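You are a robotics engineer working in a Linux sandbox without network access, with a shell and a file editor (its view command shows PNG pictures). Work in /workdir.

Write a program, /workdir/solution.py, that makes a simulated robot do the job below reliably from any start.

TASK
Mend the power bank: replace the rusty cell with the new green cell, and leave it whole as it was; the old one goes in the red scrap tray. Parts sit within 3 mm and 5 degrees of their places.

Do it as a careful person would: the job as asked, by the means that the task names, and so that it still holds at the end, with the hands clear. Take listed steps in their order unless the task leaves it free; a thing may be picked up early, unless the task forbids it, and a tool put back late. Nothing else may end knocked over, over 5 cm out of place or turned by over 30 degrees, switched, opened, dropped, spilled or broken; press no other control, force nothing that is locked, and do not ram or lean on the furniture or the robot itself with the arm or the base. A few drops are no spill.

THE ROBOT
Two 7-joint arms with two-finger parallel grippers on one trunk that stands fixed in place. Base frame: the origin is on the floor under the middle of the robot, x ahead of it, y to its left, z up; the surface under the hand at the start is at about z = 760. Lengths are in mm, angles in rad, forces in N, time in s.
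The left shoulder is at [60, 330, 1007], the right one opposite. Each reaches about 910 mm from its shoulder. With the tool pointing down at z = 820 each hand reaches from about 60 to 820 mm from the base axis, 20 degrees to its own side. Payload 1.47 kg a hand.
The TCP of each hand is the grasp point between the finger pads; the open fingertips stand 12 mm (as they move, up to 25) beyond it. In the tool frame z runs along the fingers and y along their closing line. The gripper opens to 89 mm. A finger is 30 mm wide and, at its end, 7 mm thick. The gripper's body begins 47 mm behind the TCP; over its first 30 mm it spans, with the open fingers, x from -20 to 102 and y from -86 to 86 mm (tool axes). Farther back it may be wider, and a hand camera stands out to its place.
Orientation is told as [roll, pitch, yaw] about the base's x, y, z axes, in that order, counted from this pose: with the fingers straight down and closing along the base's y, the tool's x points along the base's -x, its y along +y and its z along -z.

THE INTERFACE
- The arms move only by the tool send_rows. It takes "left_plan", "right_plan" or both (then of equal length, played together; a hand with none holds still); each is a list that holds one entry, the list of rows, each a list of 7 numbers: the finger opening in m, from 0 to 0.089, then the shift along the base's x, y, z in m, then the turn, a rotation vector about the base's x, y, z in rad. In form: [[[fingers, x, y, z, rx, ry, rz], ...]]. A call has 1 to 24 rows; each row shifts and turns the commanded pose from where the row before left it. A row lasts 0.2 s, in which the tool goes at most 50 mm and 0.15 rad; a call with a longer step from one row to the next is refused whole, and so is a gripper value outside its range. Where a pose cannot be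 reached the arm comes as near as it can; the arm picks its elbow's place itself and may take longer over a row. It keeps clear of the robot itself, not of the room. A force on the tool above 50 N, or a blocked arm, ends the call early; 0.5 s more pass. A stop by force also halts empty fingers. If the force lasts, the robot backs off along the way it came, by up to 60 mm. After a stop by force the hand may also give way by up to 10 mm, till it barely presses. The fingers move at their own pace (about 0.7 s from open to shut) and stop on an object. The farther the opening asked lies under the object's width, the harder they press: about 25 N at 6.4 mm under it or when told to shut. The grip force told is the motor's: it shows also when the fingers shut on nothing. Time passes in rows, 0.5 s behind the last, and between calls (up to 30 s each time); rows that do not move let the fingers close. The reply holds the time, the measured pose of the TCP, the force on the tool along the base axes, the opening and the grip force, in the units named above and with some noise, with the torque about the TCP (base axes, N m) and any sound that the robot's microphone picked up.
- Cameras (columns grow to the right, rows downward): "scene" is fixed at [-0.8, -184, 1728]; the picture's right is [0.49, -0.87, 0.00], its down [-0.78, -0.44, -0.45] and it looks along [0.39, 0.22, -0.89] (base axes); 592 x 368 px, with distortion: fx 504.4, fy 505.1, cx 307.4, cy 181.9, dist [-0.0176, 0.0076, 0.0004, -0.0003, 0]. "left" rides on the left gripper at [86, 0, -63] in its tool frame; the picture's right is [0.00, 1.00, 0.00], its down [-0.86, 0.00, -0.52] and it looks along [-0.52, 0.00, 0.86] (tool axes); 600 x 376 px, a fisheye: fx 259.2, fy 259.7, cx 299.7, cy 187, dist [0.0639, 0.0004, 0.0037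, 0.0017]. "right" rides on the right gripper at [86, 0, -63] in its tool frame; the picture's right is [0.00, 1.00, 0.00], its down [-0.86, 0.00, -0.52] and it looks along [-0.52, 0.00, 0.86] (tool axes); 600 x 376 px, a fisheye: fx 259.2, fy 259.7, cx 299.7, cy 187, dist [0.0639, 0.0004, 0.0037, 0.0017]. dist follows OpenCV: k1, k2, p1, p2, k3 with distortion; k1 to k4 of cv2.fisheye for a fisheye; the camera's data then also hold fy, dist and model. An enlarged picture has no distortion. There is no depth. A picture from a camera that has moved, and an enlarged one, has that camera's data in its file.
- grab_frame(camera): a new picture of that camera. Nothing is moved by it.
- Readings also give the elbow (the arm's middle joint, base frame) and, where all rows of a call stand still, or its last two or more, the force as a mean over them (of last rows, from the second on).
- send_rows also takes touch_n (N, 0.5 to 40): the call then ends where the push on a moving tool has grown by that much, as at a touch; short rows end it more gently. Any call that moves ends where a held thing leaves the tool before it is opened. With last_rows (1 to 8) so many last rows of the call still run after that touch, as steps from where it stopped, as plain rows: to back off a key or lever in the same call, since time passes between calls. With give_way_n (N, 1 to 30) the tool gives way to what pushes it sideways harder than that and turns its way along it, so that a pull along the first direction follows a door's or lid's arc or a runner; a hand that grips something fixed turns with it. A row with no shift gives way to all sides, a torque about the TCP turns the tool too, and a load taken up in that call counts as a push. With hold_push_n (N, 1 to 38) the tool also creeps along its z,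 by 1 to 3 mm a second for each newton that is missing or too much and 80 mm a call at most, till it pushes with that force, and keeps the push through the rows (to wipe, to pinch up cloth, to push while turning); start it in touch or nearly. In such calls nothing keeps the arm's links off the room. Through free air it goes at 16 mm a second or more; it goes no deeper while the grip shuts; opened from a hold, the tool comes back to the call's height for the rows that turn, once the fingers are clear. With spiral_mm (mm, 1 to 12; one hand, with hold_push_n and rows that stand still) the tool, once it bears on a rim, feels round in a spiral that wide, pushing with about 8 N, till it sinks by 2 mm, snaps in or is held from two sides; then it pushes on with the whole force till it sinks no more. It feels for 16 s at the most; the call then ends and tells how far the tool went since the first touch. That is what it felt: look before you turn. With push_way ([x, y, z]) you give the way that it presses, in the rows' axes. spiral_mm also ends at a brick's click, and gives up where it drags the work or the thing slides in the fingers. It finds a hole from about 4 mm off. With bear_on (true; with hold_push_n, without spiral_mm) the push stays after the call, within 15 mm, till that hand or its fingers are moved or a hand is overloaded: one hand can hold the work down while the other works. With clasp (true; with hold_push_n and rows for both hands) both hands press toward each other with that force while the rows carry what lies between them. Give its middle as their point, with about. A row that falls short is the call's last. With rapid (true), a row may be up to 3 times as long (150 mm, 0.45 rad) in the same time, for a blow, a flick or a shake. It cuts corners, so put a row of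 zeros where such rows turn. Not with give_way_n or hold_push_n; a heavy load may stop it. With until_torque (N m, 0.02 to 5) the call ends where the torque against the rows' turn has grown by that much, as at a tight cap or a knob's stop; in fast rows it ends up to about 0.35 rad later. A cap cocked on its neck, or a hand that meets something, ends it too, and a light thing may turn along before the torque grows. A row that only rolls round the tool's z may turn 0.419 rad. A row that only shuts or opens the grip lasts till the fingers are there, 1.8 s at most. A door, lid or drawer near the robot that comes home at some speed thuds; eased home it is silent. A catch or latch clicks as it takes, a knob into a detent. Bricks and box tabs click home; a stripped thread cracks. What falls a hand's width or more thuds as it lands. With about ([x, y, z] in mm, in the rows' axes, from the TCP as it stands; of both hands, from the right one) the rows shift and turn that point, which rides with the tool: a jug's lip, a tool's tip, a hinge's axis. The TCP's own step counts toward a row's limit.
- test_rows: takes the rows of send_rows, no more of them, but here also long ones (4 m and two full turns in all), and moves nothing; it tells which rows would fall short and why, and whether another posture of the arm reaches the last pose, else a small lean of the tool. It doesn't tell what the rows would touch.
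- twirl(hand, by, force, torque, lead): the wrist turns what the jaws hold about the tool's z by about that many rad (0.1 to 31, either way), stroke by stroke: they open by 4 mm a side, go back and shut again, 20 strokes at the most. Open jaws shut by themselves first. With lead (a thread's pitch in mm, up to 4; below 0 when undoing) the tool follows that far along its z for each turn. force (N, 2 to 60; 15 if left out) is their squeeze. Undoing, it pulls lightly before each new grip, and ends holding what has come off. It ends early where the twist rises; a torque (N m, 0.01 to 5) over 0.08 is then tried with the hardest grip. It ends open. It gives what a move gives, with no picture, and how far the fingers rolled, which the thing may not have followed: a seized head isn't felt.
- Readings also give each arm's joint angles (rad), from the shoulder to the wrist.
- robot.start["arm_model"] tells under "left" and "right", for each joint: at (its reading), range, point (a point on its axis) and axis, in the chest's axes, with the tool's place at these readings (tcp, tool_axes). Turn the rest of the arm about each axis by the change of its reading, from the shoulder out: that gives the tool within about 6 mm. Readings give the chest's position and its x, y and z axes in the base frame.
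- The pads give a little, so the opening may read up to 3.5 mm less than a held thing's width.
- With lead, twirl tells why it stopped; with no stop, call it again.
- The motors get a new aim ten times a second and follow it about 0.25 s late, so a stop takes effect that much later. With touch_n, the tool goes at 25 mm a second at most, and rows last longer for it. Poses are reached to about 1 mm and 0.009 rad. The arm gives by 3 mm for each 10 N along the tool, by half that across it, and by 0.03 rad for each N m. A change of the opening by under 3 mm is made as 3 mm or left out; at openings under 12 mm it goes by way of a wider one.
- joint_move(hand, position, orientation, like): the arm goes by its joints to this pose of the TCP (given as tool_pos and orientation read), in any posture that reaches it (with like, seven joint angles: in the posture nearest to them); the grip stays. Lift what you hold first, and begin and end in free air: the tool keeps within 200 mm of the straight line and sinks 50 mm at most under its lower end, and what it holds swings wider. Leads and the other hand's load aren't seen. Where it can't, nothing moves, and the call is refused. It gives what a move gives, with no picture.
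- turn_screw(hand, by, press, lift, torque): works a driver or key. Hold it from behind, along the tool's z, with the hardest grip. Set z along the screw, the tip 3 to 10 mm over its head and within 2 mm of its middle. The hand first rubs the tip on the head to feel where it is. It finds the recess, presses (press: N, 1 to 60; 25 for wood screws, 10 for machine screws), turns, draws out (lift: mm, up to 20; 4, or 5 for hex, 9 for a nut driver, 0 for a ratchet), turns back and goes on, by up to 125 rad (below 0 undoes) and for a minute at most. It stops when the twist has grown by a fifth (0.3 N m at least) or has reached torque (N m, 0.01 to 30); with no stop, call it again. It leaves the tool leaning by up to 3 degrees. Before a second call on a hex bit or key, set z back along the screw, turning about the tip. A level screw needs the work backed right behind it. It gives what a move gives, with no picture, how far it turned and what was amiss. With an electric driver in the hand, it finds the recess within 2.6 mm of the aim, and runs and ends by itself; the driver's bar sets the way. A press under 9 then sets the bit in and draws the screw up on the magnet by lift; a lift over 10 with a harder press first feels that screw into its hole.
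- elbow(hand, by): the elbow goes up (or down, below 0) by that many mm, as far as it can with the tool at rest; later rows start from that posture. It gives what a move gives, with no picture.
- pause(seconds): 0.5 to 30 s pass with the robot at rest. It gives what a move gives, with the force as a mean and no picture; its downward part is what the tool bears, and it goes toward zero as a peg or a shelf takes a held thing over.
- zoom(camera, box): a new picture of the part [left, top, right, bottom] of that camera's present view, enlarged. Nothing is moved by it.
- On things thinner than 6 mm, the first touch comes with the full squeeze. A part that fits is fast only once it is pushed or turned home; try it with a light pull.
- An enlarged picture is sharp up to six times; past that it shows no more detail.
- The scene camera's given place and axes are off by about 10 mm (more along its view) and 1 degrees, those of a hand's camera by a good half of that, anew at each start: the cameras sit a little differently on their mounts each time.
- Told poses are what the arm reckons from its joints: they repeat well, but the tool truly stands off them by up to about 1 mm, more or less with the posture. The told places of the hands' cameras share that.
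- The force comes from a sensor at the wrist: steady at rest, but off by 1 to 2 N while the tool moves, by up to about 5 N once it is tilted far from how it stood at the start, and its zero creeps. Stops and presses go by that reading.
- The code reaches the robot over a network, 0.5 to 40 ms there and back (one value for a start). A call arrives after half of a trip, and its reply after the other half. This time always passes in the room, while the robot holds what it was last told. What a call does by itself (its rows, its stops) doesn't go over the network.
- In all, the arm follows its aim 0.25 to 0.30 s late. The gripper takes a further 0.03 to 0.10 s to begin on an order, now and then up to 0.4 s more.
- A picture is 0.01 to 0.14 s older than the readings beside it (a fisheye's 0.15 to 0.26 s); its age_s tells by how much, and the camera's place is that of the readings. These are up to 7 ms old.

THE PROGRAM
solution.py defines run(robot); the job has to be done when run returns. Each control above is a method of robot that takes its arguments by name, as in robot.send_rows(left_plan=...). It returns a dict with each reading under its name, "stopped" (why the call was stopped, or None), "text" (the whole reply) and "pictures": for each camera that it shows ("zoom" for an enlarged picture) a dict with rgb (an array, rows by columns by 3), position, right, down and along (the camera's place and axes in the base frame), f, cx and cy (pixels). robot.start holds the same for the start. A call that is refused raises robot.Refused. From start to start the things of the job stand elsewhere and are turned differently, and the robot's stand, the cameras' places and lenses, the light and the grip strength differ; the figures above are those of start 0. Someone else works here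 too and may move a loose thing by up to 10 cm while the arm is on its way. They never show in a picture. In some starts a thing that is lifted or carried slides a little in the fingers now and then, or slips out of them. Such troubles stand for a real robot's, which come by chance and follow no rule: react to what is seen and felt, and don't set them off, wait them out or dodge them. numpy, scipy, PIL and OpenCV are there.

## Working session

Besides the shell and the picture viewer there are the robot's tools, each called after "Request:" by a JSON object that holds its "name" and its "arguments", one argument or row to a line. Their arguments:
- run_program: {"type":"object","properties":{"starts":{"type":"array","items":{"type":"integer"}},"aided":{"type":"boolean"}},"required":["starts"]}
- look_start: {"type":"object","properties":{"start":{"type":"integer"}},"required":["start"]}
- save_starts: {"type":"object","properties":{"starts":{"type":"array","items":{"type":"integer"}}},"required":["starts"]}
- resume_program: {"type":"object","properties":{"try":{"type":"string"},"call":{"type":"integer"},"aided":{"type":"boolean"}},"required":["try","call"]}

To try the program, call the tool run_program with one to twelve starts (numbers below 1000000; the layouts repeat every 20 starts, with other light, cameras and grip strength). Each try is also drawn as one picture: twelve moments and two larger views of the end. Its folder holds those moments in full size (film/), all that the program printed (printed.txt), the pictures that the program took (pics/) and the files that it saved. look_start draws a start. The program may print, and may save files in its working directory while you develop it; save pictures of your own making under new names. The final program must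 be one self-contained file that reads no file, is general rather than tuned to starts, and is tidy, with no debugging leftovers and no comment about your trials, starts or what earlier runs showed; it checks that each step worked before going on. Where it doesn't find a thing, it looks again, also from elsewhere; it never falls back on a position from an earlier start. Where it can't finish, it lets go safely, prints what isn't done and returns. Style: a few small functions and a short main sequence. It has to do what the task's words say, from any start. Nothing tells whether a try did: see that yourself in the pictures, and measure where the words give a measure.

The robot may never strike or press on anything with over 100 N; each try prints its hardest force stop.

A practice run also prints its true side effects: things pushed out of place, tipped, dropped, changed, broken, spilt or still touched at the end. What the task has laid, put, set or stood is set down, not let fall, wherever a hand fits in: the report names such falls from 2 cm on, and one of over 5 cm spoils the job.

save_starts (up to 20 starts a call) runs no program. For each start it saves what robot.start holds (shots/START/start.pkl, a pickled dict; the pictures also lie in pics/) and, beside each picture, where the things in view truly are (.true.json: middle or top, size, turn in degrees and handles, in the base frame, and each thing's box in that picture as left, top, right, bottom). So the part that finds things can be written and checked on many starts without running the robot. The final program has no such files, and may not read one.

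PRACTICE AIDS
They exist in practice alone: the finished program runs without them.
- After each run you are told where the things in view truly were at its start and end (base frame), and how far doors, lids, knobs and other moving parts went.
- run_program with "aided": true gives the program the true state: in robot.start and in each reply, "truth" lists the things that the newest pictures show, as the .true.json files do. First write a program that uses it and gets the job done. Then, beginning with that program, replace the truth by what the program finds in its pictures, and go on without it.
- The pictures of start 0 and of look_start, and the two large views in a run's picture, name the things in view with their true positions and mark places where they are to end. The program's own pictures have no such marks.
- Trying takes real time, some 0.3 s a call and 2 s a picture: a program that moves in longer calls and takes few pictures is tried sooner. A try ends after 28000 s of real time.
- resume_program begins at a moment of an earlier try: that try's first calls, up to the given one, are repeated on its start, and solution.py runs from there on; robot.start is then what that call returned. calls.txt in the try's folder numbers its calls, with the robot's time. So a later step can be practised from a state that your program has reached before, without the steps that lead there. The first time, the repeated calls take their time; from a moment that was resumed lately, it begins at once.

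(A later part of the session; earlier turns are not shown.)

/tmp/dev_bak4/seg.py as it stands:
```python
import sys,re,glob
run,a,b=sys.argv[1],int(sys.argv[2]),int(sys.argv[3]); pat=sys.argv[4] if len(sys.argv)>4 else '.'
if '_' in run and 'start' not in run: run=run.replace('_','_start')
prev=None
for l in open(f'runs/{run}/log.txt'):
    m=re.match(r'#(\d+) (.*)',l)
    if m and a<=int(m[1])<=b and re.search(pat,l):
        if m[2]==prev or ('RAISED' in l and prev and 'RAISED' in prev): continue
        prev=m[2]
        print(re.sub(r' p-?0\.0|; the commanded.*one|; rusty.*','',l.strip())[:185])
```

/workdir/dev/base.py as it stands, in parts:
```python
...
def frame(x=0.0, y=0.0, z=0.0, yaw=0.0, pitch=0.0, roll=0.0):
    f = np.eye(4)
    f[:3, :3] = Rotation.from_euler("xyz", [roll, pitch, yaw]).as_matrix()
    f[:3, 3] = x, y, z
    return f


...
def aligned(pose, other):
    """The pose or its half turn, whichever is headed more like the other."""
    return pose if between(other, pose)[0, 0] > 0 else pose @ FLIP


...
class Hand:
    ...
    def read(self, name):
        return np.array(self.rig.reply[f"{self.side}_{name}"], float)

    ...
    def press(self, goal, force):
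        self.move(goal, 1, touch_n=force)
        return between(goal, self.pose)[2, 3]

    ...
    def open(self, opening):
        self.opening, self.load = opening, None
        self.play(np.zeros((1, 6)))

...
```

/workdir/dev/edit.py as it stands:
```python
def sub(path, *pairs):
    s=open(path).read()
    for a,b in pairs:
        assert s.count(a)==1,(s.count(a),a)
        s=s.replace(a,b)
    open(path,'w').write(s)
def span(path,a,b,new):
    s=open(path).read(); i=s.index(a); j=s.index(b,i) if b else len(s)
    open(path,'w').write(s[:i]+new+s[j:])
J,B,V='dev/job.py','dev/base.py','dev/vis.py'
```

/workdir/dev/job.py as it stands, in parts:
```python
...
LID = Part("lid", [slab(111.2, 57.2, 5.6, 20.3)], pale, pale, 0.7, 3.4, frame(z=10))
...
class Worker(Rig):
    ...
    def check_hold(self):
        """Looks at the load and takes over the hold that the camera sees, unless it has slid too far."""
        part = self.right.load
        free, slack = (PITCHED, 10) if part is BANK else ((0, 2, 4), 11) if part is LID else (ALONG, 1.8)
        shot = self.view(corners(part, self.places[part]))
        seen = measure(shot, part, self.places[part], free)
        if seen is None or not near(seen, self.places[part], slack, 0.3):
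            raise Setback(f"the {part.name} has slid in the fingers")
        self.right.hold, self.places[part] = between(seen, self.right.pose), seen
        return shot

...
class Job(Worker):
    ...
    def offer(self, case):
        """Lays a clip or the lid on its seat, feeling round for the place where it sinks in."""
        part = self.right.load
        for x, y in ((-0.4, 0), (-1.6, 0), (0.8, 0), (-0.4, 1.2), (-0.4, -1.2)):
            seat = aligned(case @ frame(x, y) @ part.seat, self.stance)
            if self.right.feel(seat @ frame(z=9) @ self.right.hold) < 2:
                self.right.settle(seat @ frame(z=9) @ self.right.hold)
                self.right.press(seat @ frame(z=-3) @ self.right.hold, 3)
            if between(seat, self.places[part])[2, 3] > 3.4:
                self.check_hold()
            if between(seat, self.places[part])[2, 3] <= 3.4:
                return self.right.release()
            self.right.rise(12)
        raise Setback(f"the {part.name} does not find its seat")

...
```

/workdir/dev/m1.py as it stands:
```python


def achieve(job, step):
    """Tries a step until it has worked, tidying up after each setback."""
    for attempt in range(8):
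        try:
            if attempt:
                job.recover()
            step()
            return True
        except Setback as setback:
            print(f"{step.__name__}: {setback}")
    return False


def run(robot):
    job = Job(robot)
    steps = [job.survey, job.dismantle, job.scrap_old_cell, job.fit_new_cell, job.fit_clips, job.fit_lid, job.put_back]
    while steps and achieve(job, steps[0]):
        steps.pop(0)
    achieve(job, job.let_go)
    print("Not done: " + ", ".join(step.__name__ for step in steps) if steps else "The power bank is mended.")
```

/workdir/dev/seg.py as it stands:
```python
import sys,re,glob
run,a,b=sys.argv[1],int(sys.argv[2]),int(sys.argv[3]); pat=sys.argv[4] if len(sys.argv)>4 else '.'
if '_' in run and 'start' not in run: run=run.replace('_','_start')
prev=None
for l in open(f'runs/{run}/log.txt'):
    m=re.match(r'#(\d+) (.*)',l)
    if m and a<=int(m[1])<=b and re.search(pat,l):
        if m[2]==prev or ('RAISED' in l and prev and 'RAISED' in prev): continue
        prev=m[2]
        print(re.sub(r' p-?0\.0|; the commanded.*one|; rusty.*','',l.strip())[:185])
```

Request:
{"name": "run_program", "arguments": {
  "starts": [10,11,16,17,15,9,1,8],
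  "aided": true
}}

```text
start 10: the program ran to its end; ended at 637 s after 570 calls; force stops 1, the hardest at 50 N; side effects: none; picture: runs/032_start10/film.png
truly, at the start (base frame, mm): power bank case middle [557.0, -206.0, 773.0], turned -77.0 degrees; green cell middle [496.0, -37.0, 769.0], turned -85.0 degrees; power bank lid middle [557.0, -206.0, 780.0], turned -77.0 degrees; red scrap tray top [411.0, 262.0, 764.0], turned -99.0 degrees; cell rest middle [406.0, 85.0, 766.0], turned -91.0 degrees; leaflet middle [594.0, 251.0, 893.0], turned -88.0 degrees; red scrap tray middle [411.0, 262.0, 772.0], turned -99.0 degrees; suction cup middle [750.0, -110.0, 781.0], turned 90.0 degrees; warming plate middle [785.0, 150.0, 794.0], turned 90.0 degrees
truly, at the end (base frame, mm): power bank case middle [557.0, -206.0, 773.0], turned -78.0 degrees; green cell middle [539.0, -195.0, 772.0], turned -78.0 degrees; power bank lid middle [557.0, -206.0, 780.0], turned -77.0 degrees; rusty cell middle [405.0, 251.0, 773.0], turned -100.0 degrees; red scrap tray top [411.0, 262.0, 764.0], turned -99.0 degrees; suction cup middle [750.0, -110.0, 781.0], turned 90.0 degrees; cell rest middle [406.0, 85.0, 766.0], turned -91.0 degrees; red scrap tray middle [411.0, 262.0, 772.0], turned -99.0 degrees; warming plate middle [785.0, 150.0, 794.0], turned 90.0 degrees
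truly, parts that move: screwdriver swivel cap turns from 0 (shut) to 360 (open) degrees: -0 at the start, -0 to -0 on the way, -0 at the end
fit_clips: the end clip does not find its seat
fit_clips: the end clip does not find its seat
fit_clips: the end clip does not find its seat
The power bank is mended.

start 11: the program ran to its end; ended at 895 s after 840 calls; force stops 0; side effects: none; picture: runs/032_start11/film.png
truly, at the start (base frame, mm): power bank case middle [561.0, -136.0, 773.0], turned -135.0 degrees; green cell middle [336.0, -68.0, 769.0], turned -6.0 degrees; power bank lid middle [561.0, -136.0, 780.0], turned -135.0 degrees; red scrap tray top [370.0, 181.0, 764.0], turned -92.0 degrees; leaflet middle [554.0, 190.0, 893.0], turned -90.0 degrees; red scrap tray middle [370.0, 181.0, 772.0], turned -92.0 degrees; cell rest middle [392.0, 17.0, 766.0], turned -105.0 degrees; suction cup middle [700.0, -160.0, 781.0], turned 90.0 degrees
truly, at the end (base frame, mm): power bank case middle [394.0, -258.0, 773.0], turned -90.0 degrees; green cell middle [380.0, -243.0, 772.0], turned -90.0 degrees; green cell middle [409.0, -244.0, 772.0], turned -90.0 degrees; cell clip middle [484.0, -379.0, 763.0], turned -90.0 degrees; cell clip middle [394.0, -264.0, 785.0], turned -91.0 degrees; power bank lid middle [389.0, -419.0, 770.0], turned 90.0 degrees; rusty cell middle [369.0, 169.0, 773.0], turned -92.0 degrees; red scrap tray top [370.0, 182.0, 764.0], turned -92.0 degrees; suction cup middle [700.0, -160.0, 781.0], turned 90.0 degrees; cell rest middle [392.0, 17.0, 766.0], turned -105.0 degrees; inner frame middle [885.0, -558.0, 766.0], turned -1.0 degrees
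truly, parts that move: screwdriver swivel cap turns from 0 (shut) to 360 (open) degrees: -0 at the start, -0 to -0 on the way, -0 at the end
fit_clips: the middle clip does not find its seat
fit_clips: the middle clip does not find its seat
fit_clips: the middle clip does not find its seat
fit_clips: the middle clip does not find its seat
fit_clips: the middle clip does not find its seat
fit_clips: the middle clip does not find its seat
fit_clips: the end clip does not find its seat
fit_clips: the end clip does not find its seat
Not done: fit_clips, fit_lid, put_back

start 16: the program ran to its end; ended at 503 s after 411 calls; force stops 0; side effects: none; picture: runs/032_start16/film.png
truly, at the start (base frame, mm): power bank case middle [531.0, -208.0, 773.0], turned -78.0 degrees; green cell middle [378.0, -166.0, 769.0], turned 98.0 degrees; power bank lid middle [531.0, -208.0, 780.0], turned -78.0 degrees; red scrap tray top [371.0, 86.0, 764.0], turned -109.0 degrees; leaflet middle [552.0, 103.0, 893.0], turned -90.0 degrees; red scrap tray middle [371.0, 86.0, 772.0], turned -109.0 degrees; cell rest middle [409.0, -53.0, 766.0], turned -93.0 degrees; suction cup middle [700.0, -260.0, 781.0], turned 90.0 degrees; warming plate middle [735.0, 0.0, 794.0], turned 90.0 degrees
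truly, at the end (base frame, mm): power bank case middle [532.0, -209.0, 773.0], turned -77.0 degrees; green cell middle [514.0, -198.0, 772.0], turned -77.0 degrees; power bank lid middle [532.0, -209.0, 780.0], turned -77.0 degrees; rusty cell middle [367.0, 75.0, 773.0], turned -109.0 degrees; red scrap tray top [371.0, 86.0, 764.0], turned -109.0 degrees; suction cup middle [700.0, -260.0, 781.0], turned 90.0 degrees; cell rest middle [409.0, -53.0, 766.0], turned -93.0 degrees; warming plate middle [735.0, 0.0, 794.0], turned 90.0 degrees; leaflet middle [552.0, 103.0, 893.0], turned -90.0 degrees; red scrap tray middle [371.0, 86.0, 772.0], turned -109.0 degrees; magnifying glass middle [895.0, -90.0, 769.0], turned 98.0 degrees
truly, parts that move: screwdriver swivel cap turns from 0 (shut) to 360 (open) degrees: -0 at the start, -0 to -0 on the way, -0 at the end
fit_clips: the end clip does not find its seat
The power bank is mended.

start 17: the program ran to its end; ended at 525 s after 388 calls; force stops 0; side effects: none; picture: runs/032_start17/film.png
truly, at the start (base frame, mm): power bank case middle [546.0, -312.0, 773.0], turned -150.0 degrees; green cell middle [372.0, -242.0, 769.0], turned -15.0 degrees; power bank lid middle [546.0, -312.0, 780.0], turned -150.0 degrees; red scrap tray top [325.0, 79.0, 764.0], turned -77.0 degrees; leaflet middle [504.0, 90.0, 893.0], turned -90.0 degrees; cell rest middle [343.0, -63.0, 766.0], turned -106.0 degrees; red scrap tray middle [325.0, 79.0, 772.0], turned -77.0 degrees; warming plate middle [685.0, 0.0, 794.0], turned 90.0 degrees; warming plate power key middle [755.0, -80.0, 793.0], slid to -0.0 (shut 0.0, open 2.0); suction cup middle [650.0, -260.0, 781.0], turned 90.0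 degrees; warming plate heat dial middle [764.0, 77.0, 788.0], turned to 0.0 degrees (shut 0.0, open 240.0); warming plate cord middle [672.0, 205.0, 767.0]; warming plate plug middle [680.0, 293.0, 818.0], turned 0.0 degrees
truly, at the end (base frame, mm): power bank case middle [547.0, -313.0, 773.0], turned -150.0 degrees; green cell middle [553.0, -293.0, 772.0], turned -150.0 degrees; power bank lid middle [547.0, -313.0, 780.0], turned -150.0 degrees; rusty cell middle [328.0, 66.0, 773.0], turned -78.0 degrees; red scrap tray top [326.0, 80.0, 764.0], turned -77.0 degrees; suction cup middle [650.0, -260.0, 781.0], turned 90.0 degrees; warming plate power key middle [755.0, -80.0, 793.0], slid to -0.0 (shut 0.0, open 2.0); cell rest middle [343.0, -63.0, 766.0], turned -106.0 degrees; warming plate middle [685.0, 0.0, 794.0], turned 90.0 degrees; leaflet middle [504.0, 90.0, 893.0], turned -90.0 degrees; magnifying glass middle [845.0, -90.0, 769.0], turned 98.0 degrees
truly, parts that move: warming plate power key slides from 0 (shut) to 2 (open) mm: -0 at the start, -0 to -0 on the way, -0 at the end; warming plate heat dial turns from 0 (shut) to 240 (open) degrees: 0 at the start, 0 to 0 on the way, 0 at the end; screwdriver swivel cap turns from 0 (shut) to 360 (open) degrees: -0 at the start, -0 to -0 on the way, -0 at the end
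The power bank is mended.

start 15: the program ran to its end; ended at 491 s after 405 calls; force stops 0; side effects: none; picture: runs/032_start15/film.png
truly, at the start (base frame, mm): power bank case middle [346.0, -157.0, 773.0], turned -65.0 degrees; green cell middle [499.0, -138.0, 769.0], turned 25.0 degrees; power bank lid middle [346.0, -157.0, 780.0], turned -65.0 degrees; red scrap tray top [326.0, 145.0, 764.0], turned -83.0 degrees; leaflet middle [504.0, 140.0, 893.0], turned -90.0 degrees; cell rest middle [361.0, -6.0, 766.0], turned -103.0 degrees; red scrap tray middle [326.0, 145.0, 772.0], turned -83.0 degrees; suction cup middle [650.0, -210.0, 781.0], turned 90.0 degrees; warming plate middle [685.0, 50.0, 794.0], turned 90.0 degrees
truly, at the end (base frame, mm): power bank case middle [347.0, -157.0, 773.0], turned -65.0 degrees; green cell middle [327.0, -149.0, 772.0], turned -65.0 degrees; power bank lid middle [347.0, -157.0, 780.0], turned -66.0 degrees; rusty cell middle [329.0, 132.0, 773.0], turned -81.0 degrees; red scrap tray top [326.0, 145.0, 764.0], turned -83.0 degrees; cell rest middle [361.0, -6.0, 766.0], turned -103.0 degrees; leaflet middle [504.0, 140.0, 893.0], turned -90.0 degrees; suction cup middle [650.0, -210.0, 781.0], turned 90.0 degrees; red scrap tray middle [326.0, 145.0, 772.0], turned -83.0 degrees; warming plate middle [685.0, 50.0, 794.0], turned 90.0 degrees
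truly, parts that move: screwdriver swivel cap turns from 0 (shut) to 360 (open) degrees: -0 at the start, -0 to -0 on the way, -0 at the end
fit_clips: the end clip does not find its seat
The power bank is mended.

start 9: the program ran to its end; ended at 653 s after 560 calls; force stops 0; side effects: none; picture: runs/032_start9/film.png
truly, at the start (base frame, mm): power bank case middle [327.0, -242.0, 773.0], turned -88.0 degrees; green cell middle [518.0, -328.0, 769.0], turned 44.0 degrees; power bank lid middle [327.0, -242.0, 780.0], turned -88.0 degrees; red scrap tray top [324.0, 89.0, 764.0], turned -87.0 degrees; leaflet middle [495.0, 111.0, 893.0], turned -88.0 degrees; cell rest middle [339.0, -74.0, 766.0], turned -114.0 degrees; red scrap tray middle [324.0, 89.0, 772.0], turned -87.0 degrees; suction cup middle [650.0, -260.0, 781.0], turned 90.0 degrees; warming plate middle [685.0, 0.0, 794.0], turned 90.0 degrees
truly, at the end (base frame, mm): power bank case middle [327.0, -241.0, 773.0], turned -88.0 degrees; green cell middle [312.0, -226.0, 772.0], turned -88.0 degrees; power bank lid middle [327.0, -241.0, 780.0], turned -88.0 degrees; rusty cell middle [325.0, 75.0, 773.0], turned -86.0 degrees; red scrap tray top [324.0, 89.0, 764.0], turned -87.0 degrees; cell rest middle [339.0, -74.0, 766.0], turned -114.0 degrees; suction cup middle [650.0, -260.0, 781.0], turned 90.0 degrees; red scrap tray middle [324.0, 89.0, 772.0], turned -87.0 degrees; leaflet middle [495.0, 111.0, 893.0], turned -88.0 degrees
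truly, parts that move: screwdriver swivel cap turns from 0 (shut) to 360 (open) degrees: -0 at the start, -0 to -0 on the way, -0 at the end
dismantle: the power bank slipped out of the fingers
fit_clips: the middle clip does not find its seat
fit_clips: the middle clip does not find its seat
fit_clips: the end clip does not find its seat
The power bank is mended.

start 1: the program ran to its end; ended at 446 s after 354 calls; force stops 0; side effects: none; picture: runs/032_start1/film.png
truly, at the start (base frame, mm): power bank case middle [448.0, -148.0, 773.0], turned -114.0 degrees; green cell middle [416.0, -38.0, 769.0], turned -133.0 degrees; power bank lid middle [448.0, -148.0, 780.0], turned -114.0 degrees; red scrap tray top [367.0, 242.0, 764.0], turned -95.0 degrees; cell rest middle [363.0, 57.0, 766.0], turned -83.0 degrees; leaflet middle [537.0, 265.0, 893.0], turned -90.0 degrees; red scrap tray middle [367.0, 242.0, 772.0], turned -95.0 degrees; suction cup middle [700.0, -110.0, 781.0], turned 90.0 degrees; warming plate middle [735.0, 150.0, 794.0], turned 90.0 degrees
truly, at the end (base frame, mm): power bank case middle [447.0, -148.0, 773.0], turned -115.0 degrees; green cell middle [440.0, -129.0, 772.0], turned -115.0 degrees; power bank lid middle [447.0, -148.0, 780.0], turned -115.0 degrees; rusty cell middle [366.0, 230.0, 773.0], turned -95.0 degrees; red scrap tray top [367.0, 242.0, 764.0], turned -95.0 degrees; cell rest middle [363.0, 57.0, 766.0], turned -83.0 degrees; suction cup middle [700.0, -110.0, 781.0], turned 90.0 degrees; leaflet middle [537.0, 265.0, 893.0], turned -90.0 degrees; red scrap tray middle [367.0, 242.0, 772.0], turned -95.0 degrees; warming plate middle [735.0, 150.0, 794.0], turned 90.0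 degrees
truly, parts that move: screwdriver swivel cap turns from 0 (shut) to 360 (open) degrees: -0 at the start, -0 to -0 on the way, -0 at the end
The power bank is mended.

start 8: the program ran to its end; ended at 446 s after 375 calls; force stops 0; side effects: none; picture: runs/032_start8/film.png
truly, at the start (base frame, mm): power bank case middle [533.0, -227.0, 773.0], turned -81.0 degrees; green cell middle [457.0, -116.0, 769.0], turned -29.0 degrees; power bank lid middle [533.0, -227.0, 780.0], turned -81.0 degrees; red scrap tray top [454.0, 129.0, 764.0], turned -90.0 degrees; cell rest middle [439.0, -23.0, 766.0], turned -81.0 degrees; leaflet middle [645.0, 109.0, 893.0], turned -89.0 degrees; red scrap tray middle [454.0, 129.0, 772.0], turned -90.0 degrees; warming plate middle [835.0, 50.0, 794.0], turned 90.0 degrees
truly, at the end (base frame, mm): power bank case middle [533.0, -228.0, 773.0], turned -81.0 degrees; green cell middle [517.0, -214.0, 772.0], turned -81.0 degrees; power bank lid middle [533.0, -228.0, 780.0], turned -81.0 degrees; rusty cell middle [454.0, 117.0, 773.0], turned -90.0 degrees; red scrap tray top [455.0, 130.0, 764.0], turned -90.0 degrees; cell rest middle [439.0, -23.0, 766.0], turned -81.0 degrees; suction cup middle [800.0, -210.0, 781.0], turned 90.0 degrees; leaflet middle [645.0, 109.0, 893.0], turned -89.0 degrees; red scrap tray middle [455.0, 130.0, 772.0], turned -90.0 degrees; warming plate middle [835.0, 50.0, 794.0], turned 90.0 degrees
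truly, parts that move: screwdriver swivel cap turns from 0 (shut) to 360 (open) degrees: -0 at the start, -0 to -0 on the way, -0 at the end
The power bank is mended.
```

```bash
cd /workdir && grep -nE "offer|press|check_hold|inhand|feel|bring|measure \[case" runs/032_start11/log.txt | awk -F'#' '{split($2,a," "); if (a[1]>170 && a[1]<330) print "#"$2}' | cut -c1-190 | sed 's/ p-\?0\.0//g' | head -70
```

```text
#173 measure [case (389.2 -259.2 760.0 y90.0)] 4 -> (389.5 -261.4 759.7 y-89.8) 0.93 0.92
#181 feel [(374.9 -246.5 793.7 y-89.8)] -> 4.2 r(374.8 -246.9 797.9 y-89.9 p-0.1) F[-0.1 -0.3 -0.2] op22.4/0.1
#186 feel [(374.9 -247.5 793.7 y-89.8)] -> 2.9 r(375.0 -247.6 796.6 y-89.9 p-0.1) F[ 0.2 -0.5 -0.3] op22.4/0.2
#192 inhand rusty cell [  0.8   1.3 -25.6] yaw 0 tilt 10 hold (1.0 -0.1 34.0 y-0.1 p-0.1)
#196 feel [(367.9 169.8 786.0 y-91.5 p-0.1)] -> 12.7 r(367.8 169.9 798.7 y-91.7 p-0.1) F[ 0.3 -0.5  0.4] op17.9/16.7
#205 measure [case (389.5 -261.4 759.7 y-89.8)] 4 -> (389.3 -261.7 759.7 y-90.4) 0.92 0.92
#213 feel [(335.9 -67.2 789.2 y174.1) 3] -> 0.4 r(335.6 -67.2 789.6 y174.2 p0.1) F[ 0.  -0.5 -0.3] op25.6/0.1
#218 inhand new cell [ -0.8  -0.5 -20.6] yaw 0 tilt 1 hold (0.0 -0.0 29.5 y180.0)
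#218 measure [case (389.3 -261.7 759.7 y-90.4)] 4 -> (390.3 -262.4 760.3 y-90.5) 0.95 0.95
#220 inhand new cell [ -0.8  -0.5 -20.6] yaw 0 tilt 1 hold (0.0 -0.0 29.5 y180.0)
#220 check_hold [] ->  (-0.7 -0.0 29.5 y180.0)
#221 bring [new cell (374.9 -246.6 762.6 y-90.4)] -> None 
#226 feel [(374.9 -245.8 793.7 y89.6)] -> 2.4 r(375.3 -246.2 796.1 y89.7 p-0.1) F[-0.2 -0.2  1. ] op17.9/16.4
#232 measure [case (389.3 -261.7 759.7 y-90.4)] 4 -> (392.0 -260.7 759.8 y-90.5) 0.81 0.82
#235 measure [case (392.0 -260.7 759.8 y-90.5)] 4 -> (392.0 -260.9 760.0 y-90.3) 0.85 0.84
#246 feel [(482.7 -458.5 783.5 y90.0) 3] -> 0.3 r(482.5 -459.2 783.8 y89.8 p-0.2) F[-0.1 -0.5 -0.2] op62.1/0.1
#251 inhand middle clip [  0.3   0.  -21.6] yaw -1 tilt 0 hold (-0.3 -0.0 24.2 y0.0)
#251 measure [case (392.0 -260.9 760.0 y-90.3)] 4 -> (392.8 -261.2 759.8 y-90.2) 0.66 0.66
#253 inhand middle clip [  0.4   0.  -21.6] yaw -1 tilt 0 hold (-0.3 -0.0 24.2 y0.0)
#253 check_hold [] ->  (0.2 0.0 24.2 y-0.0)
#254 bring [middle clip (392.0 -266.9 781.5 y89.7)] -> None 
#255 feel [(392.0 -266.3 814.7 y89.7)] -> -0.1 r(392.7 -266.6 814.6 y89.8 p-0.1) F[-0.4 -0.6 -0.2] op48.8/27.7
#260 press [(392.0 -266.3 802.7 y89.7) 3] -> 7.4 r(392.3 -267.1 810.1 y89.3 p-0.2) F[-0.4 -0.8 -0.1] op48.8/27.6
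#262 inhand middle clip [  0.6  -0.8 -21. ] yaw 0 tilt 0 hold (0.2 0.0 24.2 y-0.0)
#262 check_hold [] ->  (0.2 -0.0 24.2 y-0.0)
#264 feel [(392.0 -265.1 814.7 y89.7)] -> -0.1 r(392.0 -265.5 814.6 y89.8 p0.2) F[-0.2 -0.3 -0.2] op48.8/27.4
#266 press [(392.0 -265.1 802.7 y89.7) 3] -> 7.7 r(392.3 -265.0 810.4 y89.8 p-0.2) F[-0.4 -0.4  0.1] op48.8/27.5
#268 inhand middle clip [ -0.1  -0.6 -21.4] yaw -1 tilt 0 hold (0.2 -0.0 24.2 y-0.0)
#268 check_hold [] ->  (0.2 -0.0 24.2 y-0.0)
#270 feel [(392.0 -267.5 814.7 y89.7)] -> 0.2 r(392.3 -267.9 814.9 y89.3 p0.2) F[-0.3 -0.6 -0.6] op48.8/27.3
#275 press [(392.0 -267.5 802.7 y89.7) 3] -> 7.1 r(392.4 -267.5 809.8 y89.8 p0.2) F[ 0.  -0.4  0. ] op48.8/28.3
#277 inhand middle clip [ -0.3  -0.6 -20.8] yaw -1 tilt 1 hold (0.2 -0.0 24.2 y-0.0)
#277 check_hold [] ->  (0.2 -0.0 24.2 y-0.0)
#279 feel [(393.2 -266.3 814.7 y89.7)] -> 0.0 r(393.4 -266.8 814.7 y89.8 p-0.2) F[-0.1 -0.4  0. ] op48.8/28.4
#282 press [(393.2 -266.3 802.7 y89.7) 3] -> 8.0 r(393.4 -266.2 810.7 y89.8 p0.2) F[-0.6 -0.6  0.4] op48.8/27.9
#284 inhand middle clip [  0.3  -0.6 -21.7] yaw -1 tilt 1 hold (0.2 -0.0 24.2 y-0.0)
#284 check_hold [] ->  (0.2 -0.0 24.2 y0.0)
#286 feel [(390.8 -266.3 814.7 y89.7)] -> 0.4 r(390.8 -267.0 815.1 y89.8 p-0.1) F[-0.3 -0.7 -0.1] op48.8/27.8
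#291 press [(390.8 -266.3 802.7 y89.7) 3] -> 7.0 r(391.3 -266.6 809.7 y89.8 p0.2) F[-0.1 -0.6  0.1] op48.8/27.8
#293 inhand middle clip [  0.7  -0.8 -20.7] yaw -1 tilt 1 hold (0.2 -0.0 24.2 y0.0)
#293 check_hold [] ->  (0.2 -0.0 24.2 y-0.0)
#294 offer [(392.0 -260.9 760.0 y-90.3)] RAISED the middle clip does not find its seat
#298 feel [(484.0 -458.8 772.2 y90.0)] -> 12.1 r(484.8 -459.2 784.3 y90.2 p0.1) F[-0.6 -0.9  0.2] op48.8/27.4
#304 measure [case (392.0 -260.9 760.0 y-90.3)] 4 -> (391.8 -260.1 760.1 y-90.3) 0.99 0.99
#315 feel [(484.6 -458.8 783.5 y90.2) 3] -> 0.2 r(484.1 -459.0 783.7 y90.0 p0.2) F[-0.3 -0.6 -0.1] op62.1/0.1
#320 inhand middle clip [  0.3  -0.7 -21.7] yaw 0 tilt 0 hold (-0.2 0.0 24.4 y-0.0)
#320 measure [case (391.8 -260.1 760.1 y-90.3)] 4 -> (392.5 -260.4 759.4 y-90.3) 0.67 0.67
#322 inhand middle clip [  0.3  -0.6 -21.7] yaw 0 tilt 0 hold (-0.2 0.0 24.4 y-0.0)
#322 check_hold [] ->  (0.3 -0.0 24.4 y-0.0)
#323 bring [middle clip (391.8 -266.1 781.5 y89.7)] -> None 
#324 feel [(391.8 -265.4 814.9 y89.7)] -> 0.4 r(391.8 -265.5 815.3 y89.5) F[-0.3 -0.3 -0.1] op48.8/27.9
#327 press [(391.8 -265.4 802.9 y89.7) 3] -> 7.9 r(392.1 -265.2 810.8 y90.0) F[-0.3 -0.8  0.1] op48.8/27.9
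#329 inhand middle clip [  0.2  -0.9 -21.8] yaw 0 tilt 0 hold (0.3 -0.0 24.4 y-0.0)
#329 check_hold [] ->  (0.3 -0.0 24.4 y-0.0)
```

```bash
cd /workdir && for s in 11 10 9 16 15 17 1 8; do echo == $s; python3 - <<E
import re
L=open('runs/032_start$s/log.txt').read().split('\n')
out=[];on=False
for l in L:
    if ' bring [' in l and 'clip' in l or ' bring [lid' in l: on=True; out=[l.split()[0],l.split('[')[1][:3]]
    if on and ' press [' in l: out.append(re.search(r'-> ([-\d.]+)',l)[1])
    if on and ' feel [' in l and float(re.search(r'-> ([-\d.]+)',l)[1])>2: out.append('F')
    if on and ' offer ' in l: out.append('RAISED' if 'RAISED' in l else 'ok')
    if on and ('RAISED' in l or 'press_home' in l): print(' '.join(out), l.split('->')[-1][5:60] if 'press_home' in l else ''); on=False
E
done; grep -E "^#(25[5-9]|26[0-9]) " runs/032_start11/log.txt | grep -E "truth|reply" | cut -c1-250
```

```text
== 11
#254 mid 7.4 7.7 7.1 8.0 7.0 RAISED 
#323 mid 7.9 7.8 6.9 7.9 7.2 RAISED 
#387 mid 7.8 7.9 6.8 7.4 7.7 RAISED 
#457 mid 7.9 7.7 7.4 7.7 8.0 RAISED 
#526 mid 7.7 7.7 6.7 7.9 7.7 RAISED 
#596 mid 7.9 7.8 7.1 8.1 7.7 RAISED 
#669 mid 7.7 7.5 4.1 ok 25.0  heard: snap
#723 end 8.0 7.9 6.9 8.1 8.0 RAISED 
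#789 end 8.0 8.2 7.1 8.0 7.2 RAISED 
== 10
#210 mid 7.9 7.7 4.7 ok 24.2  heard: snap
#264 end 7.4 8.3 7.5 7.8 8.2 RAISED 
#330 end 6.7 8.0 7.1 7.4 7.8 RAISED 
#403 end 7.4 8.0 7.9 8.1 7.5 RAISED 
#475 end 7.3 8.1 4.5 ok 23.7  heard: snap
#536 lid 6.3 ok 24.2  heard: snap
== 9
#223 mid 8.1 9.6 8.8 9.4 9.7 RAISED 
#290 mid 7.0 7.3 8.2 7.5 8.1 RAISED 
#356 mid 8.3 8.2 5.0 ok 24.0  heard: snap
#411 end 7.4 7.9 7.0 8.1 7.9 RAISED 
#479 end 4.4 ok 24.3  heard: snap
#517 lid 6.4 4.8 ok 24.4  heard: snap
== 16
#212 mid 4.6 ok 24.0  heard: snap
#250 end 6.9 7.9 7.3 7.9 7.9 RAISED 
#316 end 6.6 7.2 3.3 ok 24.0  heard: snap
#373 lid 4.5 ok 24.1  heard: snap
== 15
#215 mid 7.5 4.9 ok 24.3  heard: snap
#263 end 8.4 9.0 8.1 9.1 8.6 RAISED 
#331 end 4.4 ok 24.1  heard: snap
#366 lid 4.5 ok 24.3  heard: snap
== 17
#263 mid 4.3 ok 24.1  heard: snap
#295 end 7.1 7.9 4.5 ok 24.0  heard: snap
#350 lid 4.3 ok 24.1  heard: snap
== 1
#209 mid 7.2 8.1 7.5 8.3 4.9 ok 24.4  heard: snap
#281 end 4.5 ok 24.2  heard: snap
#318 lid 5.8 ok 24.3  heard: snap
== 8
#212 mid 4.4 ok 23.6  heard: snap
#257 end 6.9 7.9 8.0 7.8 4.6 ok 23.3  heard: snap
#334 lid 4.4 ok 23.3  heard: snap
#262 truth case [392 -261 773] -90/0; green [377 -246 772] -90/9; green [407 -247 772] -90/10; clip [392 -266 789] -91/0; lid [389 -419 770] 90/0
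#268 truth case [392 -261 773] -90/0; green [378 -246 772] -90/9; green [407 -247 772] -90/9; clip [393 -265 789] -91/0; lid [389 -419 770] 90/0
```

```bash
cd /workdir && sed -n '/def snap_on/,/def fit_clips/p;/def offer/,/def snap_on/p' runs/025_start8/solution.py | head -60; for d in runs/02[345]_*; do echo "== $d: $(grep -E ' press \[| snap_on' $d/log.txt | sed -E 's/.* press \[.*\) ([0-9]+)\] -> ([-0-9.]+).*/\1N:\2/; s/.*snap_on \[([a-z]+).*(RAISED|->).*/[\1 \2]/' | tr '\n' ' ')"; done
```

```text
    def snap_on(self, part):
        """Takes a clip or the lid and presses it home, the way round that it was."""
        case = self.inspect()[0]
        seat = aligned(case @ part.seat, self.stance)
        goal, self.heard = self.bring(part, seat), ""
        for x, y in ((0, 0), (1.2, 0), (-1.2, 0), (0, 1.2), (0, -1.2)):
            self.right.settle(goal @ frame(x, y, 7))
            if self.right.press(goal @ frame(x, y, -7), 13) - 7 < 2.4 or "snap" in self.heard:
                break
            self.right.move(goal @ frame(x, y, 7))
        else:
            raise Setback(f"the {part.name} does not find its seat")
        self.right.release()
        if "snap" not in self.heard:
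            self.press_on_top(aligned(seat, goal) @ frame(z=part.outlines[0][:, 2].max()))
        if "snap" not in self.heard:
            raise Setback(f"the {part.name} did not snap home")
        self.fast.append(part)

    def fit_clips(self):
== runs/023_start12: 13N:7.2 [middle ->] 13N:7.4 [end ->] 13N:8.6 20N:15.9 [lid ->] 
== runs/023_start13: 13N:8.0 [middle ->] 13N:8.8 [end ->] 13N:7.9 20N:15.1 [lid ->] 
== runs/023_start14: 13N:7.2 [middle ->] 13N:7.3 [end ->] 13N:8.2 20N:15.6 [lid ->] 
== runs/023_start18: 13N:7.3 [middle ->] 13N:7.5 [end ->] 13N:8.2 20N:15.9 [lid ->] 
== runs/023_start19: 13N:8.8 20N:15.7 [middle ->] [end RAISED] [end RAISED] [end RAISED] [end RAISED] [end RAISED] [end RAISED] 
== runs/023_start4: 13N:8.7 20N:15.6 [middle ->] 13N:12.2 13N:7.4 [end ->] 13N:9.0 20N:15.2 [lid ->] 
== runs/024_start0: 13N:11.0 13N:11.5 13N:7.3 [middle ->] 13N:7.3 [end ->] 13N:8.7 20N:15.9 [lid ->] 
== runs/024_start1: 13N:7.5 [middle ->] 13N:12.1 13N:11.9 13N:12.0 13N:11.9 13N:11.7 [end RAISED] 13N:12.1 13N:7.2 20N:16.2 40N:15.7 [end RAISED] 13N:12.5 13N:12.6 13N:12.5 13N:12.7 13N:12.6 [end RAISED] 13N:11.8 13N:7.2 20N:16.3 40N:15.9 [end RAISED] 13N:12.5 13N:12.4 13N:12.6 13N:12.4 13N:12.6 [end RAISED] 13N:12.0 13N:12.0 13N:11.9 13N:12.0 13N:11.8 [end RAISED] 13N:13.7 13N:13.4 13N:13.7 13N:13.7 13N:13.5 [end RAISED] 13N:11.8 13N:7.2 20N:16.2 40N:15.7 [end RAISED] 
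== runs/024_start13: 13N:7.9 [middle ->] 13N:7.9 [end ->] 13N:8.1 20N:15.2 [lid ->] 
== runs/024_start19: 13N:7.0 20N:15.7 [middle ->] 13N:8.9 20N:15.6 [end ->] 13N:8.0 [lid ->] 
== runs/024_start2: 13N:7.2 [middle ->] 13N:7.4 [end ->] 13N:8.3 20N:15.9 [lid ->] 
== runs/024_start3: 13N:7.2 [middle ->] 13N:7.2 [end ->] 13N:7.8 20N:15.6 [lid ->] 
== runs/025_start1: [middle RAISED] 13N:10.9 13N:11.4 13N:11.8 13N:11.4 13N:11.4 [middle RAISED] [middle RAISED] 13N:7.5 [middle ->] 13N:11.1 13N:7.3 [end ->] 13N:13.0 13N:13.4 13N:13.1 13N:13.2 13N:13.2 [lid RAISED] 13N:8.4 20N:16.7 [lid ->] 
== runs/025_start5: 13N:8.7 20N:16.2 [middle ->] 13N:7.7 [end ->] 13N:11.0 13N:11.2 13N:12.5 13N:11.1 13N:11.1 [lid RAISED] 13N:11.6 13N:11.4 13N:11.6 13N:11.5 13N:11.5 [lid RAISED] 13N:8.4 20N:16.7 40N:14.6 [lid ->] 
== runs/025_start6: [middle RAISED] 13N:11.3 13N:7.3 [middle ->] 13N:8.5 20N:16.5 [end ->] 13N:9.4 20N:16.0 [lid ->] 
== runs/025_start7: 13N:7.3 [middle ->] 13N:7.2 [end ->] [lid RAISED] [lid RAISED] 13N:8.2 20N:15.5 [lid ->] 
== runs/025_start8: 13N:7.3 [middle ->] 13N:8.5 20N:16.1 [end ->] 13N:9.3 20N:16.8 [lid ->] 
```

```bash
cd /workdir && for d in runs/02[345]_* runs/032_*; do python3 - <<E
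import re
L=open('$d/log.txt').read().split('\n')
z=None
for l in L:
    if 'truth' in l:
        c=re.findall(r'clip \[\d+ -?\d+ (\d+)\]',l)
        if len(c)==2 and all(780<int(v)<790 for v in c): z=c
        m=re.search(r'lid \[\d+ -?\d+ (\d+)\]',l)
        if m: lid=m[1]
print('$d',z,lid)
E
done; python3 dev/seg.py 025_8 235 330 "press|reply|snap_on" | cut -c1-220
```

```text
runs/023_start12 ['785', '785'] 780
runs/023_start13 ['785', '785'] 780
runs/023_start14 ['785', '785'] 780
runs/023_start18 ['785', '785'] 780
runs/023_start19 None 770
runs/023_start4 ['785', '785'] 780
runs/024_start0 ['785', '785'] 780
runs/024_start1 ['785', '785'] 770
runs/024_start13 ['785', '785'] 780
runs/024_start19 ['785', '785'] 780
runs/024_start2 ['785', '785'] 780
runs/024_start3 ['785', '785'] 780
runs/025_start1 ['785', '785'] 782
runs/025_start5 ['785', '785'] 780
runs/025_start6 ['785', '785'] 780
runs/025_start7 ['785', '785'] 780
runs/025_start8 ['785', '785'] 782
runs/032_start1 ['785', '785'] 780
runs/032_start10 ['785', '785'] 780
runs/032_start11 ['789', '785'] 770
runs/032_start15 ['785', '785'] 780
runs/032_start16 ['785', '785'] 780
runs/032_start17 ['785', '785'] 780
runs/032_start8 ['785', '785'] 780
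runs/032_start9 ['785', '785'] 780
#235 press [(487.6 -309.6 798.4 y88.3) 13] -> 8.5 r(488.7 -309.4 806.9 y88.3 p0.1) F[ 0.2 -0.1  1.1] op48.8/27.9
#241 reply 313.8 ['heard: snap'] [489.6, -308.9, 812.1]
#241 press [(487.6 -309.4 796.0 y88.3) 20] -> 16.1 r(489.6 -308.9 812.1 y88.2) F[-0.6  0.   1.3] op0.0/21.9
#243 press_on_top [(487.6 -309.4 787.5 y88.3)] -> None heard: snap
#243 snap_on [end clip] -> None
#271 press [(489.1 -345.6 786.7 y87.7 p-0.4) 13] -> 9.3 r(489.8 -345.9 796.0 y87.8 p-0.1) F[-0.2  0.   1.3] op58.5/27.7
#279 press [(489.1 -345.5 799.5 y87.7) 20] -> 16.8 r(492.8 -344.8 816.3 y87.9 p-0.1) F[-1.   0.   2.7] op0.0/22.3
#280 reply 355.2 ['heard: snap'] [492.9, -344.7, 827.2]
#281 press_on_top [(489.1 -345.5 791.0 y87.7)] -> None heard: snap
#281 snap_on [lid] -> None
```

```bash
cd /workdir && cat > /tmp/e.py <<'E'
exec(open('dev/edit.py').read())
sub(J,('''        part = self.right.load
        for x, y in ((-0.4, 0), (-1.6, 0), (0.8, 0), (-0.4, 1.2), (-0.4, -1.2)):
            seat = aligned(case @ frame(x, y) @ part.seat, self.stance)
''','''        part = self.right.load
        middle, force = (-0.4, 3) if part is LID else (0.4, 13)
        for x, y in ((0, 0), (1.2, 0), (-1.2, 0), (0, 1.2), (0, -1.2)):
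            seat = aligned(case @ frame(middle + x, y) @ part.seat, self.stance)
'''),('self.right.press(seat @ frame(z=-3) @ self.right.hold, 3)','self.right.press(seat @ frame(z=-7) @ self.right.hold, force)'))
E
python3 /tmp/e.py; dev/mk.sh dev/base.py dev/vis.py dev/job.py dev/m1.py dev/log.py; grep -E "force|stopped" runs/032_start10/log.txt | grep reply | cut -c1-250 | head -8; python3 dev/rep.py 032 "RAISED|left the tool|Error|heard: (thud|cr)" | grep -v "find its seat"
```

```text
#545 reply 611.4 ['stops so far: 1, the hardest at 50 N', 'stopped in row 9 (right hand): the force on the tool passed its limit at 50 N (the readings are from after the stop); the commanded pose is now the measured o [426.4, -196.6, 815.0]
== 032_start1
== 032_start8
== 032_start9
#51 reply 75.8 ['stopped in row 3 (right hand): the held thing left the tool'] [327.5, -241.1, 835.0]
#51 travel [(330.5 -357.0 833.2 y90.0 p-25.8)] RAISED the power bank slipped out of the fingers
== 032_start10
== 032_start11
== 032_start15
== 032_start16
== 032_start17
```

```bash
cd /workdir && python3 dev/seg.py 032_10 528 552 "." | grep -v truth | cut -c1-200;  python3 dev/seg.py 032_17 40 130 "feel|grip|seize|take|RAISED|clamp|draw" | cut -c1-200
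```

```text
#528 feel [(432.6 -359.7 784.9 y89.6) 3] -> -1.2 r(432.4 -360.3 783.7 y89.1 p0.1) F[-0.1  0.  -0.1] op70.0/0.1
#529 grip [lid (432.6 -359.7 760.0 y89.6)] -> None r(432.6 -360.3 784.2 y89.1 p-0.1) F[-0.3  0.  -0.3] op58.0/27.5
#529 seize [lid (432.6 -359.7 760.0 y89.6) (432.6 -359.7 784.9 y89.6)] -> True (-0.6 0.0 24.2 y-0.0) clear 342
#529 take [lid (427.4 -199.1 770.0 y90.7)] -> None
#531 travel [(517.4 -199.7 824.2 y90.7)] -> None clear 180 j7 1.794 elbow 1280.1
#533 inhand lid [  0.6  -0.2 -14.4] yaw 0 tilt 0 hold (-0.6 0.0 24.2 y-0.0)
#533 measure [case (427.4 -199.1 763.2 y-89.3)] 4 -> (427.1 -199.2 760.1 y-89.7) 0.49 0.50
#535 inhand lid [  0.6  -0.2 -14.4] yaw 0 tilt 0 hold (-0.6 0.0 24.2 y-0.0)
#535 measure [lid (517.8 -199.0 801.2 y91.0)] 3 -> (517.8 -199.4 801.5 y91.0 p0.3) 0.93 0.88
#535 check_hold [] ->  (-0.3 0.0 23.9 y-0.0 p-0.3)
#536 travel [(427.4 -199.4 823.9 y90.7 p-0.3)] -> None clear 181 j7 1.89 elbow 1300.9
#536 bring [lid (427.4 -199.1 770.0 y90.7)] -> None
#537 feel [(427.4 -199.0 802.9 y90.7 p-0.3)] -> 0.6 r(427.7 -198.9 803.5 y90.5 p-0.2) F[-0.1  0.3 -0.4] op58.0/27.9
#539 press [(427.4 -199.0 790.9 y90.7 p-0.3) 3] -> 6.3 r(427.2 -199.3 797.2 y90.5 p-0.4) F[-0.1  0.  -0.2] op58.0/27.8
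#541 offer [(427.4 -199.1 760.0 y-89.3)] -> None
#544 reply 608.6 ['heard: snap'] [426.5, -197.7, 814.7]
#545 reply 611.4 ['stops so far: 1, the hardest at 50 N', 'stopped in row 9 (right hand): the force on the tool passed its limit at 50 N (the readings are from after the stop); the comm
#545 press [(417.1 -198.9 790.8 y90.5) 32] -> 24.2 r(426.4 -196.6 815.0 y90.3 p-0.2) F[-1.1 -0.1  3. ] op0.0/22.5
#546 reply 612.4 ['stops so far: 1, the hardest at 50 N'] [426.7, -196.4, 825.8]
#547 reply 613.3 ['stops so far: 1, the hardest at 50 N'] [426.2, -196.6, 849.8]
#547 press_home [lid] -> None heard: snap
#547 snap_on [lid] -> None
#548 reply 614.6 ['stops so far: 1, the hardest at 50 N'] [427.0, -199.2, 836.7]
#548 travel [(427.4 -199.1 836.9 y90.7)] -> None clear 181 j7 1.911 elbow 1302.0
#549 reply 615.6 ['stops so far: 1, the hardest at 50 N'] [427.0, -199.2, 836.7]
#550 measure [power bank (427.4 -199.1 760.0 y90.7)] 3 -> (426.8 -196.1 760.0 y89.6) 0.58 1.00
#551 reply 616.4 ['stops so far: 1, the hardest at 50 N'] [427.0, -199.2, 836.7]
#552 reply 617.2 ['stops so far: 1, the hardest at 50 N'] [427.5, -196.9, 827.7]
#47 feel [(545.9 -312.8 794.9 y-150.2) 3] -> -0.4 r(546.0 -313.1 794.5 y-150.2 p-0.2) F[-0.3  0.2  0.1] op70.0/0.0
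#48 grip [power bank (545.9 -312.8 760.0 y29.8)] -> None r(546.1 -313.1 794.8 y-150.2 p-0.2) F[-0.2  0.2  0.2] op58.1/28.2
#48 seize [power bank (545.9 -312.8 760.0 y29.8) (545.9 -312.8 794.9 y-150.2)] -> True (0.0 -0.0 34.8 y180.0) clear 120
#48 take [power bank] -> None
#56 feel [(339.4 -345.0 803.6 y89.8 p64.5) 4] -> -0.2 l(337.9 -345.1 803.2 y89.9 p64.7) F[-1.  -0.2  1.7] op76.2/0.1
#57 grip [case (339.3 -362.7 803.5 y89.8 p-25.5)] -> None l(339.1 -344.4 803.2 y90.1 p64.7) F[1.4 0.7 1.6] op58.1/28.0
#57 clamp [] -> None
#63 feel [(339.7 -522.4 772.8 y90.1 p-0.2)] -> 12.7 r(339.4 -522.6 785.5 y90.0 p-0.1) F[-0.4  0.3  0.6] op58.1/27.9
#65 draw_off [] -> None
#73 feel [(337.6 -400.4 810.6 y89.5 p-25.6) 3] -> 0.2 r(338.3 -400.7 810.7 y89.4 p-25.0) F[-0.2  0.6  0.7] op72.1/0.0
#74 grip [case (337.9 -363.2 802.4 y89.5 p-25.6)] -> None r(337.8 -400.6 810.4 y89.4 p-25.1) F[-2.1  0.7  1.6] op58.1/27.5
#74 seize [case (337.9 -363.2 802.4 y89.5 p-25.6) (337.6 -400.4 810.6 y89.5 p-25.6)] -> True (-30.3 -0.0 23.3 y0.0) clear 255
#81 feel [(339.5 -392.8 771.3 y90.0)] -> 12.9 r(340.5 -392.4 784.2 y89.7 p0.2) F[-0.8  0.3  0.8] op58.1/27.9
#98 feel [(339.9 -331.6 783.4 y-90.4) 3] -> -0.3 r(339.6 -331.7 783.1 y-90.4) F[-0.6  0.3  0.3] op70.0/0.0
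#99 grip [case (339.7 -361.6 760.0 y-90.4)] -> None r(339.4 -331.7 783.2 y-90.3 p-0.3) F[-0.2  0.2  0.4] op58.1/27.5
#99 seize [case (339.7 -361.6 760.0 y-90.4) (339.9 -331.6 783.4 y-90.4)] -> True (-29.9 0.0 23.2 y-0.0) clear 98
#107 feel [(339.2 -344.7 802.1 y90.1 p64.4) 4] -> -0.1 l(339.5 -344.7 801.7 y90.0 p64.4) F[-0.9  0.   1.7] op76.2/0.2
#108 grip [case (339.2 -362.4 801.9 y90.1 p-25.6)] -> None l(339.6 -344.8 801.8 y90.1 p64.4) F[-1.9  1.2  1.4] op58.1/27.8
#108 clamp [] -> None
#121 feel [(339.7 -348.2 856.0 y90.0 p-25.7) 3] -> 0.6 r(339.3 -348.4 856.5 y90.0 p-26.1) F[-0.5  0.1  0.6] op61.9/0.1
#122 grip [end clip (339.6 -338.8 836.6 y90.0 p-25.7)] -> None r(339.8 -348.3 856.8 y90.0 p-25.6) F[0.5 0.  0.5] op49.0/27.7
#122 seize [end clip (339.6 -338.8 836.6 y90.0 p-25.7) (339.7 -348.2 856.0 y90.0 p-25.7)] -> True (0.2 0.0 22.3 y0.0) clear 203
#127 feel [(434.5 -482.3 770.3 y90.0)] -> 12.8 r(435.2 -482.4 783.1 y90.2 p0.1) F[ 0.  -0.2  0.9] op49.0/27.5
#129 draw_off [] -> None
```

```bash
cd /workdir && python3 - <<'E'
import re,glob,numpy as np
for d in sorted(glob.glob('runs/032_*')):
    t=None;rows=[]
    for l in open(d+'/log.txt'):
        m=re.search(r'truth.*case \[(\d+) (-?\d+) (\d+)\] (-?\d+)',l)
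        if m: t=list(map(float,m.groups()))
        m=re.match(r'#(\d+) measure \[case .*\] 4 -> \(([-\d.]+) ([-\d.]+) ([-\d.]+) y([-\d.]+) p[-\d.]+\) ([\d.]+) ([\d.]+)',l)
        if m and t and t[2]==773:
            v=list(map(float,m.groups())); rows.append((v[0],v[1]-t[0],v[2]-t[1],v[3]-760,(v[4]-t[3]+90)%180-90,max(v[5:])))
    r=np.array(rows); print(d,len(r),'median',np.median(r[:,1:5],0).round(1),'sd',r[:,1:5].std(0).round(1))
    for x in r:
        if np.abs(x[1:4]-np.median(r[:,1:4],0)).max()>1.5: print('    ',x.round(2))
E
```

```text
runs/032_start1 11 median [ 0.1 -0.1  1.3 -0.3] sd [0.7 0.4 0.7 0.4]
     [315.     0.5    0.6   -0.5   -0.6    0.63]
runs/032_start10 17 median [ 0.4 -0.4  1.3 -0.5] sd [0.6 0.3 0.9 0.9]
     [ 5.15e+02  4.00e-01 -2.00e-01  3.80e+00  2.00e+00  6.50e-01]
     [ 5.18e+02  4.00e-01 -1.00e-01  3.20e+00  1.70e+00  7.00e-01]
runs/032_start11 23 median [ 0.1  0.7  0.  -0.3] sd [0.6 0.4 0.3 0.2]
     [ 7.86e+02  1.80e+00  5.00e-01  6.00e-01 -3.00e-01  7.90e-01]
runs/032_start15 13 median [ 0.4 -0.6  1.1 -0.4] sd [0.7 0.3 0.6 0.6]
runs/032_start16 13 median [0.  0.4 1.7 0.7] sd [0.6 0.3 0.6 0.4]
runs/032_start17 12 median [-0.2  0.2  0.9 -0.5] sd [0.6 0.3 0.5 0.2]
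runs/032_start8 11 median [0.  0.1 1.3 0. ] sd [0.6 0.2 0.7 0.3]
     [ 3.12e+02 -3.00e-01  3.00e-01  2.90e+00  7.00e-01  6.90e-01]
runs/032_start9 17 median [ 0.  -0.1  0.3 -0.3] sd [0.5 0.3 0.6 0.4]
```

```bash
cd /workdir && python3 dev/ov.py runs/032_start10 515 518 533 && grep -E "^#(515|518) " runs/032_start10/log.txt | cut -c1-200
```

```text
#515 truth case [427 -199 773] -91/0; green [412 -183 772] -91/9; green [442 -185 772] -91/9; clip [428 -163 785] -91/0; clip [427 -205 785] -91/0; lid [432 -359 770] -90/0; rusty [405 251 773] -100/1
#515 measure [case (427.6 -199.9 760.0 y-89.0 p-0.0)] 4 -> (427.4 -199.2 763.8 y-89.0 p-0.0) 0.62 0.65
#515 measure [middle clip (427.5 -205.2 781.5 y-89.0 p-0.0)] 4 -> (427.3 -205.1 781.7 y-90.0 p-0.0) 1.00 1.00 0.82 0.80
#515 measure [end clip (426.8 -163.2 781.5 y-89.0 p-0.0)] 4 -> (427.7 -163.1 781.8 y-89.3 p-0.0) 0.72 0.73 0.86 0.86
#515 fit_clips [] -> None 
#518 truth case [427 -199 773] -91/0; green [412 -183 772] -91/9; green [442 -185 772] -91/9; clip [428 -163 785] -91/0; clip [427 -205 785] -91/0; lid [432 -359 770] -90/0; rusty [405 251 773] -100/1
#518 measure [case (427.4 -199.2 763.8 y-89.0 p-0.0)] 4 -> (427.4 -199.1 763.2 y-89.3 p-0.0) 0.70 0.64
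```

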